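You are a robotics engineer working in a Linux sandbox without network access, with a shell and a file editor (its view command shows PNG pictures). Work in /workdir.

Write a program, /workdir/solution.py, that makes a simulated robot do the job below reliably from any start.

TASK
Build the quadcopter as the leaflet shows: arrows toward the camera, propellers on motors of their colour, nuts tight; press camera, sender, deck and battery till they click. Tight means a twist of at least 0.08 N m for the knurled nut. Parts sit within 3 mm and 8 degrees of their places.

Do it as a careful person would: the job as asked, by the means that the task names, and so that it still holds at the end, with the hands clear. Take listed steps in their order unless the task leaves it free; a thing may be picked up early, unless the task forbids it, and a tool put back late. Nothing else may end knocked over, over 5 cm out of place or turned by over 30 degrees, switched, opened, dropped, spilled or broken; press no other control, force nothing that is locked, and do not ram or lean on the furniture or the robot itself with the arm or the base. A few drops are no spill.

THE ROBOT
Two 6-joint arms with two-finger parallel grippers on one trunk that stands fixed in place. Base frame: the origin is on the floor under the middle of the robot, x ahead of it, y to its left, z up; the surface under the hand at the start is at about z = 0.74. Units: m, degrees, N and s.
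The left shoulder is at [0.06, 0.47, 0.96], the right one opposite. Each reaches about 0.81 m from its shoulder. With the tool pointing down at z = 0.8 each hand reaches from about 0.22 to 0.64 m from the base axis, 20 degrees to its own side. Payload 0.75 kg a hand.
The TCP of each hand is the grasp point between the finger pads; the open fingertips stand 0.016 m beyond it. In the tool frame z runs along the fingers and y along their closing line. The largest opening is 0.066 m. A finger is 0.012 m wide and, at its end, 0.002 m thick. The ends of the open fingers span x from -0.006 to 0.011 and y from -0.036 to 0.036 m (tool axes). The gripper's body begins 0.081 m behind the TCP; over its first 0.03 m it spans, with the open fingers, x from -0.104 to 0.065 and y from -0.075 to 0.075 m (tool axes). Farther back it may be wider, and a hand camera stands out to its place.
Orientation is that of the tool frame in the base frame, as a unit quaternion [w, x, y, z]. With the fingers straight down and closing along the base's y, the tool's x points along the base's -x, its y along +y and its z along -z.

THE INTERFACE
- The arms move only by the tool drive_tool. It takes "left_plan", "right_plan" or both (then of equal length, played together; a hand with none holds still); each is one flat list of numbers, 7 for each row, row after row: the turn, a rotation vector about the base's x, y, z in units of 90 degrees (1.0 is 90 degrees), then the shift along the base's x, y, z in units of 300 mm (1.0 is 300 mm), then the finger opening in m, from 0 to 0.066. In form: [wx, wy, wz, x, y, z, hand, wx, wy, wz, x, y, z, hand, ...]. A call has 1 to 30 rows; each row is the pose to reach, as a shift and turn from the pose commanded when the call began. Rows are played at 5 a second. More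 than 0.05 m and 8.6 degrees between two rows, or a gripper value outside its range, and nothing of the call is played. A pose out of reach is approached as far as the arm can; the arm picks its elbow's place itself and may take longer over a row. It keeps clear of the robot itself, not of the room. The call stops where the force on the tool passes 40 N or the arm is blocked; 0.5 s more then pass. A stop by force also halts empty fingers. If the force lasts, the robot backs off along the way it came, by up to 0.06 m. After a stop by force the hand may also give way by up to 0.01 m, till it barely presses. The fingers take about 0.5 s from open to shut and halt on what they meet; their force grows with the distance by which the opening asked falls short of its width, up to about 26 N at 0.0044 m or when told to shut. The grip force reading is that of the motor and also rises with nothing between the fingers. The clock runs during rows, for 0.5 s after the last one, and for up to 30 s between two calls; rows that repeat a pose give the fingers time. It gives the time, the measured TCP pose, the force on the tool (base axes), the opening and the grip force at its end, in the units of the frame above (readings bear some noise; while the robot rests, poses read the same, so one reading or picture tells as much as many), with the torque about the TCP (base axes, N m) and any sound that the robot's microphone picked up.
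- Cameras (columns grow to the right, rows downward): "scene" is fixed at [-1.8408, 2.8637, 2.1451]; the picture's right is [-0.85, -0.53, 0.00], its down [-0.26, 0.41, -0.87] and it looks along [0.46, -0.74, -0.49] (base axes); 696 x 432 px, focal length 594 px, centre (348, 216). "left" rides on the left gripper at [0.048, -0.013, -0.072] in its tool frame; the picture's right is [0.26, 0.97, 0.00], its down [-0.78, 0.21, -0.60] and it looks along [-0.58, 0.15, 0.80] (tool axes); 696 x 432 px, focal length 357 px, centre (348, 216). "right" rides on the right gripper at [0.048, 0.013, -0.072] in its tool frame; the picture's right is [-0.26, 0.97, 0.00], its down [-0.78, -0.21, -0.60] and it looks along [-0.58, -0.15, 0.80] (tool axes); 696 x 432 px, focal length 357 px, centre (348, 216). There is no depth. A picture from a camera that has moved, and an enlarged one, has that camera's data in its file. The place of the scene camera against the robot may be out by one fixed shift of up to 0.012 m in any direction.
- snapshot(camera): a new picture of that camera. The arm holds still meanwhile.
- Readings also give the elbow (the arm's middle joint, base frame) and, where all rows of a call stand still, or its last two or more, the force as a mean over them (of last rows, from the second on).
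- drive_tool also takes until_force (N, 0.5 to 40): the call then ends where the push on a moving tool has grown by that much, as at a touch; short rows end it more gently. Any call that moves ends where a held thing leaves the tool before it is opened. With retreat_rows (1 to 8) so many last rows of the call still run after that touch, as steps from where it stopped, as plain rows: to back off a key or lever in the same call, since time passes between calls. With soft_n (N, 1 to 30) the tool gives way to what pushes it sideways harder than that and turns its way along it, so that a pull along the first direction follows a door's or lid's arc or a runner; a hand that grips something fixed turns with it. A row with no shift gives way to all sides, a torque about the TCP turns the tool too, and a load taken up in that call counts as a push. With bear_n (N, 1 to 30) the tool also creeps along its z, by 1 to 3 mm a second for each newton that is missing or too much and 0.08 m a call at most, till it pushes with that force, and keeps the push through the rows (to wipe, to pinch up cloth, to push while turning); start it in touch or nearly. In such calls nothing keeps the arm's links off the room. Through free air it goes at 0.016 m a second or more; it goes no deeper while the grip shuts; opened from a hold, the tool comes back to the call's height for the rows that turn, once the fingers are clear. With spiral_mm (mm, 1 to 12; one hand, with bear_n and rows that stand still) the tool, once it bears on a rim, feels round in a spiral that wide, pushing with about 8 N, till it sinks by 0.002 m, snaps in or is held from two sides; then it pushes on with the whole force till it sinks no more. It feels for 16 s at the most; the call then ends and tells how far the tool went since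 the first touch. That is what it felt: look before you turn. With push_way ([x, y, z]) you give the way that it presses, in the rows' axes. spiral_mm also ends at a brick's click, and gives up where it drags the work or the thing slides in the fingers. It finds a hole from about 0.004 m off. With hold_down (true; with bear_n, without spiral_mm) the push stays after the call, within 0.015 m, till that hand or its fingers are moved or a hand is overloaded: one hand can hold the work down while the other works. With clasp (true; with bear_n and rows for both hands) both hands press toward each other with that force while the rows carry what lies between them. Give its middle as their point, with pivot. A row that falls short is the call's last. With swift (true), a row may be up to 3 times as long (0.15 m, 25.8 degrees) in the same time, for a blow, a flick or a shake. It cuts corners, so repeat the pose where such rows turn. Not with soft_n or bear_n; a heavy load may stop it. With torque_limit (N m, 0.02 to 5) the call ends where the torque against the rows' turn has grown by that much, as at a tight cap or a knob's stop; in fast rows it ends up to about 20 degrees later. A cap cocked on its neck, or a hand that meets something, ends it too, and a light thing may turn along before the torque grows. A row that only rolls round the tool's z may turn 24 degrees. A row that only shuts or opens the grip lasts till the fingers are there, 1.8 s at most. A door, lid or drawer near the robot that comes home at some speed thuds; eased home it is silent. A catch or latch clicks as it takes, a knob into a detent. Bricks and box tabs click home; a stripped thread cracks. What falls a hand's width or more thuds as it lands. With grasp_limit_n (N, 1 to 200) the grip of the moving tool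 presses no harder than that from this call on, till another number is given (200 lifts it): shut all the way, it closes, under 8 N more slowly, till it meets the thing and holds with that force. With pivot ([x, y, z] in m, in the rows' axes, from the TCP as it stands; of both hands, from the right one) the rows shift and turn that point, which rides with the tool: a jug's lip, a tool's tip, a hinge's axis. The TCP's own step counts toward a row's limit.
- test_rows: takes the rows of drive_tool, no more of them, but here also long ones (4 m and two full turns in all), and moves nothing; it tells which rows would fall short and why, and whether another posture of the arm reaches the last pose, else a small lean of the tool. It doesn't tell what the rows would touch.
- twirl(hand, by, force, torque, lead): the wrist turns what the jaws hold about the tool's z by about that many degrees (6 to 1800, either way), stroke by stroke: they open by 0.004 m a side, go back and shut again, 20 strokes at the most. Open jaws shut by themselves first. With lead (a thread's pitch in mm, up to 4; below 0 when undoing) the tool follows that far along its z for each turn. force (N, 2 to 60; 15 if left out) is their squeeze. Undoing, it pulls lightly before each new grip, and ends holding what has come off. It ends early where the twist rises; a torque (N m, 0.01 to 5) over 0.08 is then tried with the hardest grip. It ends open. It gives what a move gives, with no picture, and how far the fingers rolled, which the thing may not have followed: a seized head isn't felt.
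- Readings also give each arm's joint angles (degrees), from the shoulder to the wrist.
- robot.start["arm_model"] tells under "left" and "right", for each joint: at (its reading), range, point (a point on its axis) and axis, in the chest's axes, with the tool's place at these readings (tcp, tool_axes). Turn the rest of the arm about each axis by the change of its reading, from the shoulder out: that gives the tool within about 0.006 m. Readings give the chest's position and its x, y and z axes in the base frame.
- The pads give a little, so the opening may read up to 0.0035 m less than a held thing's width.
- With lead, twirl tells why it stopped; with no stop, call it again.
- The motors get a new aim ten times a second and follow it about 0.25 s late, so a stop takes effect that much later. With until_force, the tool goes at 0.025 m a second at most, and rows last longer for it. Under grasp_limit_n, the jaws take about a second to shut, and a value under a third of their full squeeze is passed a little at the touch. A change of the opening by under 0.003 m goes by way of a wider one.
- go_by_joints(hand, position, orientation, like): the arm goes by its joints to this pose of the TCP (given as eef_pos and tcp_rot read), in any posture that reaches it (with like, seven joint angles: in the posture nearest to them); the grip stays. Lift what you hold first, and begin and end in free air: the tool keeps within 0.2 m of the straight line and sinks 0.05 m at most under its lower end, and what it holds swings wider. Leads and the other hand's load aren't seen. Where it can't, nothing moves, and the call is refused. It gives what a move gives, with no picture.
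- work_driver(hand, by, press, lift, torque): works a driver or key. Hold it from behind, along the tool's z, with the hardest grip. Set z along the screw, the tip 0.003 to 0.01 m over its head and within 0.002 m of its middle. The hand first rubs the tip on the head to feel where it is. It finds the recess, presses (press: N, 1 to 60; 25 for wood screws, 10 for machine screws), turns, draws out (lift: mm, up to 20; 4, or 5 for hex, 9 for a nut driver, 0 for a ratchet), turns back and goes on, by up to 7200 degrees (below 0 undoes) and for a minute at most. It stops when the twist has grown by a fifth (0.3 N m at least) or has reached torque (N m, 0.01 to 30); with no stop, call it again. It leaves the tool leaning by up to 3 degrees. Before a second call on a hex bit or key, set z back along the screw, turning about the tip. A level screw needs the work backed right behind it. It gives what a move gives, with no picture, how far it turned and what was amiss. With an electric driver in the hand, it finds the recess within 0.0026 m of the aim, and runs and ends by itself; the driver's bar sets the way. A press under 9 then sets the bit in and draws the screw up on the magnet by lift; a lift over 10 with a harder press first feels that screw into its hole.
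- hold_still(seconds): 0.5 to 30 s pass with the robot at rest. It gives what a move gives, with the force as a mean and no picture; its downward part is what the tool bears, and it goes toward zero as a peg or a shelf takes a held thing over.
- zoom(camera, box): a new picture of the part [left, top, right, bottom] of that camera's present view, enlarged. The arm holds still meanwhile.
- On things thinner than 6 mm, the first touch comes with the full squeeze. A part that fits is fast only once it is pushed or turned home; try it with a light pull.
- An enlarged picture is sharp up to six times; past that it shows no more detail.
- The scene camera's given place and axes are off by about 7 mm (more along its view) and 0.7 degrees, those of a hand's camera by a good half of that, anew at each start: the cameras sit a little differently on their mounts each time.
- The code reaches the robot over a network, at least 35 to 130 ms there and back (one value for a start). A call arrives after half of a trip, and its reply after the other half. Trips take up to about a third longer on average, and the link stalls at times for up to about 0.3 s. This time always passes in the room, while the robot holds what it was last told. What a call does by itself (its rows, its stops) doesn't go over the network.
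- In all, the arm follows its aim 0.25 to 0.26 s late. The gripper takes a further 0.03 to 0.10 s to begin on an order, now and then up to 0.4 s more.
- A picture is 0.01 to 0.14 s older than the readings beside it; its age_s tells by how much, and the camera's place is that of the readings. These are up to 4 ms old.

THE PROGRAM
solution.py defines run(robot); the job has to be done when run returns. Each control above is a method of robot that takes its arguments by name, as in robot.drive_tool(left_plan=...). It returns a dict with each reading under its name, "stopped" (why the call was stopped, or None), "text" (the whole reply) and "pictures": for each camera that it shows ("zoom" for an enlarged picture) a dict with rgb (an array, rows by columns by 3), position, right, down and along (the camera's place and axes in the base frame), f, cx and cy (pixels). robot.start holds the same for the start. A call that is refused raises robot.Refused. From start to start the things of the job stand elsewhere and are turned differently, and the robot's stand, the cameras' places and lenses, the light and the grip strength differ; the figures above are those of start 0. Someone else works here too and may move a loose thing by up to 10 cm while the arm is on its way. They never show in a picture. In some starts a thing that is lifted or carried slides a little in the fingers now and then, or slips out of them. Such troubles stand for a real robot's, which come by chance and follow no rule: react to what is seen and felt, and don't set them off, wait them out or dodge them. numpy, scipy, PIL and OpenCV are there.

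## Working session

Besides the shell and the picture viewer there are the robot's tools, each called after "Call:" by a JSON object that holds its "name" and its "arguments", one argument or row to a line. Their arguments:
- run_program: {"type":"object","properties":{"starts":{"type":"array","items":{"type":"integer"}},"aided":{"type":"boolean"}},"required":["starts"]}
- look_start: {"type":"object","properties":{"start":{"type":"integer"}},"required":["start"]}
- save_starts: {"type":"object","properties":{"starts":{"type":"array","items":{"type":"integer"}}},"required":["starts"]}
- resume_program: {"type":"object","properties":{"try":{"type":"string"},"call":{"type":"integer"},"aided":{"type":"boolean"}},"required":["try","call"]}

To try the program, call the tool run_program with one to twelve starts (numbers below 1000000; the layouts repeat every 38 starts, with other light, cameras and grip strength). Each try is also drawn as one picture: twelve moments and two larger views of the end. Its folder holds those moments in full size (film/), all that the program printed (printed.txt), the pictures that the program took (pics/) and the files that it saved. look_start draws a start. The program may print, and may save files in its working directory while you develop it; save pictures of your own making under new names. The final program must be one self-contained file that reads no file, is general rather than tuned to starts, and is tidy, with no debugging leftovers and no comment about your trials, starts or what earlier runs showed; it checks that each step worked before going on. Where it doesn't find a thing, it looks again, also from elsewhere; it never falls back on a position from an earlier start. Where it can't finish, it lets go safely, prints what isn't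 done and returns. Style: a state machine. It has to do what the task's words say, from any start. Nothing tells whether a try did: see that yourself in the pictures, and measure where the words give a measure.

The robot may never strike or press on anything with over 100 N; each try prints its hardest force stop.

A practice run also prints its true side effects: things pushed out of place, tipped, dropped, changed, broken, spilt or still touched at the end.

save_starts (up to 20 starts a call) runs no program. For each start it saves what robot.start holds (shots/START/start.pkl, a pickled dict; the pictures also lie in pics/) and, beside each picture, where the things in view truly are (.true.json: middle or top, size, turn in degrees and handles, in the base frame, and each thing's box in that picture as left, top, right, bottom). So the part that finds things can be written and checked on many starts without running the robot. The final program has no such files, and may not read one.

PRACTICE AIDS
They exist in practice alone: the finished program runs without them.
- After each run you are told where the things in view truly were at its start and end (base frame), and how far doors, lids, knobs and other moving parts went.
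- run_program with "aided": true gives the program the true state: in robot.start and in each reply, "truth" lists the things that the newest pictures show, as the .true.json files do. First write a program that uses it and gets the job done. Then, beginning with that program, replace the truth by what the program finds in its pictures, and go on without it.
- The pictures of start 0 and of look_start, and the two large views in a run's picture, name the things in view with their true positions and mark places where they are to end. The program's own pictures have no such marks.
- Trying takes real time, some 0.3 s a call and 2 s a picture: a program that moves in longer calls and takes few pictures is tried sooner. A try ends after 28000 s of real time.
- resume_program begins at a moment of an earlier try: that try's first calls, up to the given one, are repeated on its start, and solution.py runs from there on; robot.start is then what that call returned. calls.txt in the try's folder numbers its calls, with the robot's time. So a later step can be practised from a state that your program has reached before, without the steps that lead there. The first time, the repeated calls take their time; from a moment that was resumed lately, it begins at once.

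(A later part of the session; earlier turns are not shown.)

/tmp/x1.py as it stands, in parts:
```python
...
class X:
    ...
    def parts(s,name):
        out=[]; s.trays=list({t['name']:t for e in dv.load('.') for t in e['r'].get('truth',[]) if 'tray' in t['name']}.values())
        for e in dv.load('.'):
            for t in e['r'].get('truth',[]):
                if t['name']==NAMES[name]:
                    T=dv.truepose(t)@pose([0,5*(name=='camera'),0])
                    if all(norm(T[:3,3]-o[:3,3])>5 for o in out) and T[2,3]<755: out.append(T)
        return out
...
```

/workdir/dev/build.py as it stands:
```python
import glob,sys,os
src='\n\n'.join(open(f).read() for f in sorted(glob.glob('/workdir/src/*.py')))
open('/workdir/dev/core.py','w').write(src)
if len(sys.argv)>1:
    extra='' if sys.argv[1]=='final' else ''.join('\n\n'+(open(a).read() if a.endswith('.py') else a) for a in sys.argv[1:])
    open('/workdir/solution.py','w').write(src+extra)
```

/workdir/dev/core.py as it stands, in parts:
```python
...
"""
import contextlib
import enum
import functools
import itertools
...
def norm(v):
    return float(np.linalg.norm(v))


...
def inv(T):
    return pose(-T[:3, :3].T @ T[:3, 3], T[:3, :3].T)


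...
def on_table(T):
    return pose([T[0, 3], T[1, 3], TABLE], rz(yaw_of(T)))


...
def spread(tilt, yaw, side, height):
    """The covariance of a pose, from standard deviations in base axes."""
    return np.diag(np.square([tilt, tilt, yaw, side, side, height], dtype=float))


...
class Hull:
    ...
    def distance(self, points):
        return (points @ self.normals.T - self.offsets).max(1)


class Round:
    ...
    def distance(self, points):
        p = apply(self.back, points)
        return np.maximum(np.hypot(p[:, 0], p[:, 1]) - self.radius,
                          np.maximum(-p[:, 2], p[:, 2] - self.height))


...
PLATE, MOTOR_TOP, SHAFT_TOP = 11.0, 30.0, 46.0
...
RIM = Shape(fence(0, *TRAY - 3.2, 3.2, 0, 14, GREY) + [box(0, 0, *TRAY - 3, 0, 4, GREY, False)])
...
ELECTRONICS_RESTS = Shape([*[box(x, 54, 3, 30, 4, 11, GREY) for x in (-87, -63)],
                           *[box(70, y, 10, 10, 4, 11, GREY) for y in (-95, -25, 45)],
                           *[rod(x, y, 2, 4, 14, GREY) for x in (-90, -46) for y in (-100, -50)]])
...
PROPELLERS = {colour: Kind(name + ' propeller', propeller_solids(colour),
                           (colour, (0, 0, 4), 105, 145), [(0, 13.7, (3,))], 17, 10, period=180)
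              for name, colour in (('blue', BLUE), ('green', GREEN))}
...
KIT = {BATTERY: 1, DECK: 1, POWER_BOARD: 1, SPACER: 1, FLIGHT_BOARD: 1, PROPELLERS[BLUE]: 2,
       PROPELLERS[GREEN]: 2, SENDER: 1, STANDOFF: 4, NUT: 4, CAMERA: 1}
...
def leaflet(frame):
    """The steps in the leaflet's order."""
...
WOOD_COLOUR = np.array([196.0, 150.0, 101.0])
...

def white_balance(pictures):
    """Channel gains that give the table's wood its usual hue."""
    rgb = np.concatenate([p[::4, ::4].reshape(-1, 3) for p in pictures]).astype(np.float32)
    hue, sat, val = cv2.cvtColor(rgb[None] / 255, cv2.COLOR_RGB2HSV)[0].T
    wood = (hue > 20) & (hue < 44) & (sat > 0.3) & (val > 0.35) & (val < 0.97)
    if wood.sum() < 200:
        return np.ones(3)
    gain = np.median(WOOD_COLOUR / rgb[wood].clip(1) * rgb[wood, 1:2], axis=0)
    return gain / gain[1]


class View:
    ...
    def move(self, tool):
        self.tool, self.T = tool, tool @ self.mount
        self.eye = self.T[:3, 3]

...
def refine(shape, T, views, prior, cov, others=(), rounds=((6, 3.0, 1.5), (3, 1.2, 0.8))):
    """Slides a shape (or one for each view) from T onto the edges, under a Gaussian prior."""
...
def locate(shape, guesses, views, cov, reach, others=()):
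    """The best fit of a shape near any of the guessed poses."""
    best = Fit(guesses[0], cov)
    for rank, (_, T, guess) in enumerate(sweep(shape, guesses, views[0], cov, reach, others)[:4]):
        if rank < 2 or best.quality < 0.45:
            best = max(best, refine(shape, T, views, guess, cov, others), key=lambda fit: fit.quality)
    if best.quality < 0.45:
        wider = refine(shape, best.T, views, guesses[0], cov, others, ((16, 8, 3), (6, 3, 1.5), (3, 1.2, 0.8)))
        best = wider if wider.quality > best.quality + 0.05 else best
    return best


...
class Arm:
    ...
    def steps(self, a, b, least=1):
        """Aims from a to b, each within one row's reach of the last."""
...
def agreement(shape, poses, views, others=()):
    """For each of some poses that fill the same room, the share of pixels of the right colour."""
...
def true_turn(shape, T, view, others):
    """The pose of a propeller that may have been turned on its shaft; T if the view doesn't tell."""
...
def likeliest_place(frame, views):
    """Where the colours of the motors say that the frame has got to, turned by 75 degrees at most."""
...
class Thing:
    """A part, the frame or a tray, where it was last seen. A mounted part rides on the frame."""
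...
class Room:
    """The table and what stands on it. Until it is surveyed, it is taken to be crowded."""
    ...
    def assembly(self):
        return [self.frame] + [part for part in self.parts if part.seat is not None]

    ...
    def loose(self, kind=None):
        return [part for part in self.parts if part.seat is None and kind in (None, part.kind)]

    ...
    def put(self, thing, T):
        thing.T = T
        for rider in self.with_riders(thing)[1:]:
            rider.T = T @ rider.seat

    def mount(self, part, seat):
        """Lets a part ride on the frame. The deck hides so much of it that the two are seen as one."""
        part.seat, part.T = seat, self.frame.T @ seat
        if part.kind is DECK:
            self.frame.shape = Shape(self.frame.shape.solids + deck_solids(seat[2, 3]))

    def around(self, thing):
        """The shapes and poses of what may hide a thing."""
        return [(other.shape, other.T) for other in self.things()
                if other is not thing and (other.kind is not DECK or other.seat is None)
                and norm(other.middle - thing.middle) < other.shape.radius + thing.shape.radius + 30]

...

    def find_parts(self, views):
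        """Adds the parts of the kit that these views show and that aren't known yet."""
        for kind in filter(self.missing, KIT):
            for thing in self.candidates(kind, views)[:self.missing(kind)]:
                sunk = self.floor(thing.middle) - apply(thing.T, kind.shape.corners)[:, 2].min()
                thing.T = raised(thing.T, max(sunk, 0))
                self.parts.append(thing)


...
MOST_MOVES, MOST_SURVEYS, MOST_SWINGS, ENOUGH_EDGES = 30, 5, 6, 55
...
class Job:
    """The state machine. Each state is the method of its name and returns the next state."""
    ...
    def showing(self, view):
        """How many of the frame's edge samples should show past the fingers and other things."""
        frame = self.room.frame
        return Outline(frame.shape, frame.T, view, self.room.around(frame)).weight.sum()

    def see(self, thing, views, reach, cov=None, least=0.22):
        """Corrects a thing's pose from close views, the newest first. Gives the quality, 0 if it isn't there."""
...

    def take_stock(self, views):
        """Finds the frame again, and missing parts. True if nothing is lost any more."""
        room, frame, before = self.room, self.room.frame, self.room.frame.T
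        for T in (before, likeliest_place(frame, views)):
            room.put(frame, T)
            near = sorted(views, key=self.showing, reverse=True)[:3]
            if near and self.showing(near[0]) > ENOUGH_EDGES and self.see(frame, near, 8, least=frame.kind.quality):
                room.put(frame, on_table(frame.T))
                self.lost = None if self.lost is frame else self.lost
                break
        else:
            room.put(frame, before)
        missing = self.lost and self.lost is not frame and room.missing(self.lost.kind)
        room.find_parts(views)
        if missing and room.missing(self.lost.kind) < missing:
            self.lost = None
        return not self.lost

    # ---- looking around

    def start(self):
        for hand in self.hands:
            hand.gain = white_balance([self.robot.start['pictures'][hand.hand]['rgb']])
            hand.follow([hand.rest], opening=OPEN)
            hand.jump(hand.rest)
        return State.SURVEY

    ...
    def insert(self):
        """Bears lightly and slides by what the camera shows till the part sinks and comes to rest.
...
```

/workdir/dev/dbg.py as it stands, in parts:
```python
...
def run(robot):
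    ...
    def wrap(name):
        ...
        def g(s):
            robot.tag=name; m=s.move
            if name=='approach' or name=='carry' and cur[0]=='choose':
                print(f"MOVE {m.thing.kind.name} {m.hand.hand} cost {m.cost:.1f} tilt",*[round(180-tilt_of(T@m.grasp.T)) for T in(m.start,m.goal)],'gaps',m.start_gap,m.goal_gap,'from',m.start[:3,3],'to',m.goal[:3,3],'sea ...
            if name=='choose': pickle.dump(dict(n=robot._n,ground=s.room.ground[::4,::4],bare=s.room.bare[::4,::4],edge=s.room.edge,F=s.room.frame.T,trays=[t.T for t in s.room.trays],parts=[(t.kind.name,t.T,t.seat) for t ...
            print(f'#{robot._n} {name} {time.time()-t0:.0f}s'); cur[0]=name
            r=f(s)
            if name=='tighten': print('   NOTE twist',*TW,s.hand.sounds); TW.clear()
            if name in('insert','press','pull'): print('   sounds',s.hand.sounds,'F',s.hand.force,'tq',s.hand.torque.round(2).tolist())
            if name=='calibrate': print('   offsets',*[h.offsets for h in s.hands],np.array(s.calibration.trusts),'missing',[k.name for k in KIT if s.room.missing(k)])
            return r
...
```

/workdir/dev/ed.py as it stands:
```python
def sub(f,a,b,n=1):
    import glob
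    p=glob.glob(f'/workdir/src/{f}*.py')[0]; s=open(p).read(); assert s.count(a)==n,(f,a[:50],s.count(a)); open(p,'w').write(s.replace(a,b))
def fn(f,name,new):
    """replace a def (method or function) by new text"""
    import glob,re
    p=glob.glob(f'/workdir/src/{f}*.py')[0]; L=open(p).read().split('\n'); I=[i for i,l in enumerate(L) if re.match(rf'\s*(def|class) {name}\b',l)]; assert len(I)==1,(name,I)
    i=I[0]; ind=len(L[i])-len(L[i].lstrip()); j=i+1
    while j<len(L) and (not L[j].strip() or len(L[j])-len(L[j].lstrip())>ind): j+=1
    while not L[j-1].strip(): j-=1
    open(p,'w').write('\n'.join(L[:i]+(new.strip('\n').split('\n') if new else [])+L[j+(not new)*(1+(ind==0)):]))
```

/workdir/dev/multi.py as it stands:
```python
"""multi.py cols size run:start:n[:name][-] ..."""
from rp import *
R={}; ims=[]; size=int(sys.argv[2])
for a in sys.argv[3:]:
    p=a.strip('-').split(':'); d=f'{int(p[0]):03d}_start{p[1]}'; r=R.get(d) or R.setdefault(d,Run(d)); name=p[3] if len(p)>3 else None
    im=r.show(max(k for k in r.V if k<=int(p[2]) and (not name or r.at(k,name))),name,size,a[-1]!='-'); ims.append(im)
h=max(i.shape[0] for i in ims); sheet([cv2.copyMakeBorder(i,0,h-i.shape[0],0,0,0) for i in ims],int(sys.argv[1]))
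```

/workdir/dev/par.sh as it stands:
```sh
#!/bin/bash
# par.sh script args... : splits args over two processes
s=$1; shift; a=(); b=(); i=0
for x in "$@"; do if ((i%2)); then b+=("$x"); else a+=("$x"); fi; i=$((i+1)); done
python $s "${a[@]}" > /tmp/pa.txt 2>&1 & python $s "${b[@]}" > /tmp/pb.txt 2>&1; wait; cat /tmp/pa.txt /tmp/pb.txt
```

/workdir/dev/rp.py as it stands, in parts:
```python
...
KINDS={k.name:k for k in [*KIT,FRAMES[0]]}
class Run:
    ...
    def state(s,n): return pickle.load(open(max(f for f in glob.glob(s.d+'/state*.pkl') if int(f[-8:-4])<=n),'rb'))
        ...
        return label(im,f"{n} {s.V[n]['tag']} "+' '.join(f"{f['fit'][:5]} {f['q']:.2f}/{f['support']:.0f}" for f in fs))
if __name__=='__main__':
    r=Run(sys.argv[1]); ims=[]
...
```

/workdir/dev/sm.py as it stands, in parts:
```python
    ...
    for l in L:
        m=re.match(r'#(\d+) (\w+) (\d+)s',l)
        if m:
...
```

```bash
cd /workdir/dev; head -30 ../src/a_geom.py; cat > /tmp/e1.py <<'EOF'
import sys; sys.path.insert(0,'/workdir/dev')
from ed import *
fn('d','white_balance','''
def white_balance(picture):
    """Channel gains that give the table's wood its usual hue, and brighten it if it is dark."""
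    rgb = picture[::4, ::4].reshape(-1, 3).astype(np.float32)
    hue, sat, val = cv2.cvtColor(rgb[None] / 255, cv2.COLOR_RGB2HSV)[0].T
    wood = rgb[(hue > 20) & (hue < 44) & (sat > 0.3) & (val > 0.35) & (val < 0.97)].clip(1)
    if len(wood) < 200:
        return np.ones(3)
    gain = np.median(WOOD_COLOUR / wood * wood[:, 1:2], axis=0)
    return gain / np.clip(np.median(wood[:, 1]), 0.75 * gain[1], gain[1])
''')
sub('k',"white_balance([self.robot.start['pictures'][hand.hand]['rgb']])","white_balance(self.robot.start['pictures'][hand.hand]['rgb'])")
sub('d','''    if best.quality < 0.45:
        wider =''','''    if best.quality < 0.45:
        unshifted = refine(shape, guesses[0], views, guesses[0], cov, others)
        best = max(best, unshifted, key=lambda fit: fit.quality)
        wider =''')
sub('h','''    def find_parts(self, views):''','''    def review_seats(self, steps, views, shaken):
        """Notes missing parts that are in their seats, and stacked ones that a shaken frame has lost."""
        frame, views = self.frame, [copy.copy(view) for view in views]
        for view in views:
            fit = locate(frame.shape, [frame.T], [view], spread(1, 1, 3, 2), 4, self.around(frame))
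            view.move(frame.T @ inv(fit.T) @ view.tool)
        for step in steps[::-1]:
            kind = step.kind
            part = step.part or Thing(kind.shape, frame.T @ step.seat, kind)
            others = self.around(part)
            if step.part and shaken and not kind.clicks and step.seat[2, 3] < MOTOR_TOP:
                if agreement(kind.shape, [part.T], views, others)[0] < 0.3:
                    self.parts.remove(part)
                    step.part, step.done = None, False
            elif not step.part and self.missing(kind):
                if kind in PROPELLERS.values():
                    part.T = true_turn(kind.shape, part.T, views[0], others)
                fit = refine(kind.shape, part.T, views, part.T, spread(1, 1, 0.7, 1), others)
                if (fit.quality > kind.quality and fit.support > 25
                        and agreement(kind.shape, [part.T], views, others)[0] > 0.7
                        and all(other.distance(part.middle) > 3 for other in self.loose())):
                    self.parts.append(part)

    def find_parts(self, views):''')
fn('k','take_stock','''
    def take_stock(self, views):
        """Finds the frame again, and missing parts. True if nothing is lost any more."""
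        room, frame, before = self.room, self.room.frame, self.room.frame.T
        missing = self.lost and self.lost is not frame and room.missing(self.lost.kind)
        for T in (before, likeliest_place(frame, views)):
            room.put(frame, T)
            near = [view for view in sorted(views, key=self.showing, reverse=True)[:3]
                    if self.showing(view) > ENOUGH_EDGES]
            if near and self.see(frame, near, 8, least=frame.kind.quality):
                room.put(frame, on_table(frame.T))
                room.review_seats(self.steps, near, shaken=self.lost is frame)
                self.lost = None if self.lost is frame else self.lost
                break
        else:
            room.put(frame, before)
        room.find_parts(views)
        if missing and room.missing(self.lost.kind) < missing:
            self.lost = None
        return not self.lost
''')
sub('a','import contextlib\n','import contextlib\nimport copy\n')
EOF
python /tmp/e1.py; python build.py; grep -n "white_balance" *.py | grep -v core.py | head; grep -n "^#[0-9]* \(search\|survey\)" ../runs/040_start*/out.txt | head -50
```

```text
"""Builds the quadcopter of the leaflet with two soft arms and their hand cameras.

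Lengths are in mm and poses are 4 x 4 matrices in the base frame. Every part has its origin in
the middle of its underside, z up and its front toward -y.
"""
import contextlib
import enum
import functools
import itertools
from collections import namedtuple

import cv2
import numpy as np
from scipy.spatial import ConvexHull, cKDTree
from scipy.spatial.transform import Rotation

cv2.setNumThreads(1)

# ---------------------------------------------------------------------------- geometry

TABLE = 740.0
UP = np.array([0.0, 0.0, 1.0])


def unit(v):
    v = np.asarray(v, float)
    return v / (np.linalg.norm(v, axis=-1, keepdims=True) + 1e-12)


def norm(v):
exp.py:16:            p=robot.start['pictures'][h]; a.mount=find_mount(h,p)[1]; a.gain=white_balance([p['rgb']])
exp_survey.py:12:        p=robot.start['pictures'][h]; q,a.mount=find_mount(h,p); a.gain=white_balance([p['rgb']]); print('mount',q)
fr.py:13:        for n,h,f in s.P[:2]: s.H[h].gain=white_balance([cv2.imread(s.d+f+'.png')[...,::-1]])
lay.py:12:        a.mount=find_mount(h,R.start['pictures'][h])[1]; a.gain=white_balance([R.start['pictures'][h]['rgb']])
models.py:25:        p=dict(load(run)[0]['r']['pictures'][h]); p['rgb']=cv2.imread(p['file'])[...,::-1].copy(); v=View(p,nominal_mount(h),white_balance([p['rgb']]))
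models.py:30:    L=list(shots(run)); return {h:white_balance([pic(e)['rgb'] for e,hh,r in L if hh==h][:12] or [np.zeros((9,9,3))]) for h in HANDS}
t_light.py:10:        g=white_balance([im]); noise=np.median(np.abs(np.float32(im)-b)[w])*1.48
../runs/040_start1011/out.txt:2:#5 survey 7s
../runs/040_start1017/out.txt:2:#5 survey 9s
../runs/040_start1017/out.txt:910:#970 search 2531s
../runs/040_start1018/out.txt:2:#5 survey 10s
../runs/040_start1018/out.txt:357:#330 search 818s
../runs/040_start1018/out.txt:359:#338 survey 838s
../runs/040_start1018/out.txt:870:#753 survey 1644s
../runs/040_start1018/out.txt:873:#814 survey 1750s
../runs/040_start1018/out.txt:886:#885 search 1887s
../runs/040_start1018/out.txt:888:#893 survey 1907s
../runs/040_start1018/out.txt:891:#950 survey 2004s
../runs/040_start1018/out.txt:894:#1012 survey 2112s
../runs/040_start1018/out.txt:897:#1074 survey 2244s
../runs/040_start1034/out.txt:2:#5 survey 8s
../runs/040_start1034/out.txt:330:#331 search 853s
../runs/040_start1048/out.txt:2:#5 survey 7s
../runs/040_start1063/out.txt:2:#5 survey 9s
../runs/040_start1063/out.txt:76:#135 search 455s
../runs/040_start1063/out.txt:100:#171 search 550s
../runs/040_start1063/out.txt:102:#180 survey 576s
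../runs/040_start1063/out.txt:128:#262 search 740s
../runs/040_start1063/out.txt:139:#273 search 769s
../runs/040_start1063/out.txt:169:#317 search 871s
../runs/040_start1063/out.txt:212:#354 search 949s
../runs/040_start1063/out.txt:214:#362 survey 974s
../runs/040_start1063/out.txt:217:#424 survey 1103s
../runs/040_start1063/out.txt:226:#484 search 1269s
../runs/040_start1063/out.txt:227:#484 survey 1269s
../runs/040_start1063/out.txt:237:#550 search 1423s
../runs/040_start1063/out.txt:239:#558 survey 1444s
../runs/040_start1063/out.txt:242:#619 survey 1561s
../runs/040_start1066/out.txt:2:#5 survey 7s
../runs/040_start1070/out.txt:2:#5 survey 7s
../runs/040_start1079/out.txt:2:#5 survey 7s
../runs/040_start1079/out.txt:928:#958 search 2388s
../runs/040_start1080/out.txt:2:#5 survey 7s
../runs/040_start202/out.txt:2:#5 survey 7s
```

```bash
cd /workdir/dev; sed -i "s/white_balance(\[cv2.imread(s.d+f+'.png')\[...,::-1\]\])/white_balance(cv2.imread(s.d+f+'.png')[...,::-1])/" fr.py
cat > t_seat.py <<'EOF'
"""t_seat.py run:n ... : replay take_stock at search/survey/check starting at call n, as if frame shaken and all open kinds missing"""
from rp import *
import core,re,time
def build(r,n):
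    s=r.state(n); room=Room(); room.ground,room.bare=(s[k].repeat(4,0).repeat(4,1) for k in('ground','bare')); room.edge=s['edge']
    fk=r.kinds['frame']; room.frame=Thing(fk.shape,s['F'],fk); room.trays=[Thing(sh,T) for sh,T in zip((RIM,RIM,ELECTRONICS_RESTS),s['trays'])]
    job=Job.__new__(Job); job.room=room; job.steps=leaflet(fk); job.lost=None
    for name,T,seat in s['parts']:
        k=KINDS[name]; t=Thing(k.shape,T,k); room.parts.append(t)
        if seat is not None:
            room.mount(t,seat); st=min((x for x in job.steps if x.kind is k),key=lambda x:norm((x.seat-seat)[:2,3])); st.part=t; st.done=True
    return job,s
if __name__=='__main__':
  names={k.shape:k.name for k in KIT}; ag=core.agreement
  for a in sys.argv[1:]:
    d,n,*drop=a.split(':'); r=Run(d); marks_=[(int(m[1]),m[2]) for m in map(re.compile(r'#(\d+) (\w+)').match,open(r.d+'/out.txt')) if m]
    n=[k for k,t in marks_ if t==n][-1] if not n.isdigit() else int(n); end=min([k for k,t in marks_ if k>n]+[10**6])
    job,s=build(r,n); room=job.room; V=[r.view(k) for k in r.V if n<=k<end]; out=[]
    room.parts=[p for p in room.parts if p.seat is not None]
    for st in job.steps:
        if st.part and any(x in st.kind.name for x in drop): room.parts.remove(st.part); st.part=None; st.done=False
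    def ag2(shape,*x): v=ag(shape,*x); out.append(f'{names[shape][:5]} {v[0]:.2f}'); return v
    core.agreement=ag2; room.find_parts=lambda v:None; job.lost=room.frame; b=sum(x.done for x in job.steps); t0=time.time()
    job.take_stock(V); print(a,'seen' if not job.lost else 'NOFRAME',*out,'| undone',b-sum(x.done for x in job.steps),'added',[p.kind.name for p in room.loose()],f'{time.time()-t0:.0f}s',flush=True)
EOF
./par.sh t_seat.py 040_start1018:330 040_start1018:338 040_start1018:885 040_start1034:331 040_start1063:135 040_start1063:171 040_start1063:262 040_start1063:273 040_start1063:317 040_start1017:970 040_start1079:958 040_start1011:check 040_start1048:check 040_start1066:check 040_start1070:check 040_start1080:check 040_start202:check 040_start1011:check:nut:prop 040_start1070:check:nut:prop 2>&1 | head -40
```

```text
040_start1018:330 seen stand 0.91 stand 0.83 fligh 0.69 space 0.68 power 0.56 | undone 0 added ['standoff'] 4s
040_start1018:885 seen stand 0.54 stand 0.56 stand 0.81 stand 0.79 fligh 0.71 space 0.60 power 0.54 | undone 0 added ['standoff'] 3s
040_start1063:135 seen power 0.61 | undone 0 added [] 3s
040_start1063:262 seen power 0.14 | undone 1 added [] 4s
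040_start1063:317 seen power 0.06 | undone 1 added [] 3s
040_start1079:958 seen stand 1.00 stand 0.73 stand 0.85 stand 1.00 fligh 0.08 space 0.51 power 0.48 | undone 1 added [] 2s
040_start1048:check seen stand 0.33 stand 0.89 stand 0.68 stand 1.00 fligh 0.02 space 0.45 power 0.50 | undone 1 added [] 1s
040_start1070:check seen stand 0.14 stand 0.79 stand 0.69 stand 1.00 fligh 0.42 space 0.90 power 0.54 | undone 1 added [] 1s
040_start202:check seen stand 0.53 stand 0.92 stand 0.64 stand 1.00 fligh 0.01 space 0.66 power 0.63 | undone 1 added [] 2s
040_start1070:check:nut:prop seen nut 1.00 nut 0.97 nut 0.98 nut 1.00 green 0.99 blue  0.95 green 0.98 blue  0.90 stand 0.14 stand 0.79 stand 0.69 stand 1.00 fligh 0.42 space 0.90 power 0.53 | undone 1 added ['nut', 'nut', 'nut', 'nut', 'green propeller', 'blue propeller', 'green propeller', 'blue propeller'] 3s
040_start1018:338 seen stand 0.74 stand 0.72 fligh 0.67 space 0.07 power 0.39 | undone 1 added ['standoff'] 4s
040_start1034:331 seen stand 0.00 stand 0.82 fligh 0.75 space 0.61 power 0.56 | undone 1 added [] 3s
040_start1063:171 seen power 0.68 | undone 0 added [] 3s
040_start1063:273 seen power 0.17 | undone 1 added [] 3s
040_start1017:970 seen stand 1.00 stand 0.97 stand 0.94 stand 1.00 fligh 0.37 space 0.91 power 0.84 | undone 0 added [] 1s
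040_start1011:check seen stand 0.94 stand 0.55 stand 0.04 stand 0.70 fligh 0.32 space 0.93 power 0.45 | undone 1 added [] 3s
040_start1066:check seen stand 1.00 stand 0.77 stand 0.76 stand 1.00 fligh 0.29 space 0.40 power 0.57 | undone 1 added [] 3s
040_start1080:check seen stand 0.18 stand 0.91 stand 0.96 stand 0.57 fligh 0.24 space 0.48 power 0.67 | undone 2 added [] 3s
040_start1011:check:nut:prop seen nut 0.98 nut 1.00 nut 1.00 nut 1.00 green 0.98 blue  0.94 green 0.97 blue  0.91 stand 0.94 stand 0.55 stand 0.04 stand 0.71 fligh 0.33 space 0.92 power 0.44 | undone 1 added ['nut', 'nut', 'nut', 'nut', 'green propeller', 'blue propeller', 'green propeller', 'blue propeller'] 3s
```

```bash
cd /workdir/dev; sed -n 318,345p ../runs/040_start1034/out.txt | cut -c1-150; python - <<'EOF'
from t_seat import *
r=Run('040_start1034'); job,s=build(r,331); print([(p.kind.name,p.seat[:3,3]) for p in job.room.assembly()[1:]]); print([k for k in r.V if 331<=k<342])
EOF
python multi.py 2 600 40:1034:332:frame- 40:1034:334:frame- 40:1034:336:frame- 40:1034:338:frame- 2>&1 | tail -3;  python multi.py 2 696 40:1034:332- 40:1034:334- 40:1034:336- 40:1034:338- 2>&1 | tail -3
```

```text
#318 choose 814s
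MOVE frame right cost 10.1 tilt 0 0 gaps 13.0 13.0 from [389.8 -79.1 741.2] to [ 350. -120.  740.] spot
#319 approach 821s
     320 frame q0.60 s295 [ 0.   0.   0.1 -3.8  1.2 -2.2]
#321 grasp 826s
     322 frame q0.38 s343 [-0.1  0.1  0.   0.5 -2.5 -2.2]
     324 frame q0.57 s245 [-0.1  0.  -0.1  0.6  0.2 -0.8]
     327 frame q0.60 s188 [ 0.  -0.   0.1  0.1 -0.   0.6]
#328 carry 840s
CARRY: the frame slipped out of the fingers
#329 recover 850s
#331 choose 853s
#331 search 853s
     337 frame q0.02 s53 [-0.1 -0.2  3.6  7.  -3.6  0.2]
     333 frame q0.50 s1135 [-0.   0.1  1.2  1.2  1.7  0.1]
#340 choose 882s
MOVE frame right cost 10.1 tilt 0 0 gaps 13.0 13.0 from [383.2 -88.3 740. ] to [ 350. -120.  740.] spot
#340 approach 883s
     341 frame q0.60 s290 [-0.  -0.1 -0.2  0.1  0.  -0.9]
#342 grasp 895s
     343 frame q0.56 s518 [-0.1 -0.1  0.   0.2 -0.2 -1.5]
     347 frame q0.55 s237 [-0.1 -0.   0.1 -0.1 -0.2 -0.7]
     350 frame q0.63 s198 [ 0.   0.1  0.2 -0.1  0.1 -0.2]
#351 carry 911s
#352 set_down 931s
     352 frame q0.65 s209 [-0.  -0.1  0.   0.1  0.   0. ]
#358 release 950s
#361 inspect 958s
[('power board', array([ 0.,  0., 11.])), ('spacer', array([ 0. ,  0. , 16.6])), ('flight board', array([ 0. ,  0. , 21.6])), ('sender', array([ 0., 64., 11.])), ('standoff', array([ 17., -46.,  11.])), ('standoff', array([-17., -46.,  11.])), ('camera', array([  0., -64.,  11.]))]
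[333, 335, 337, 339, 341]
```

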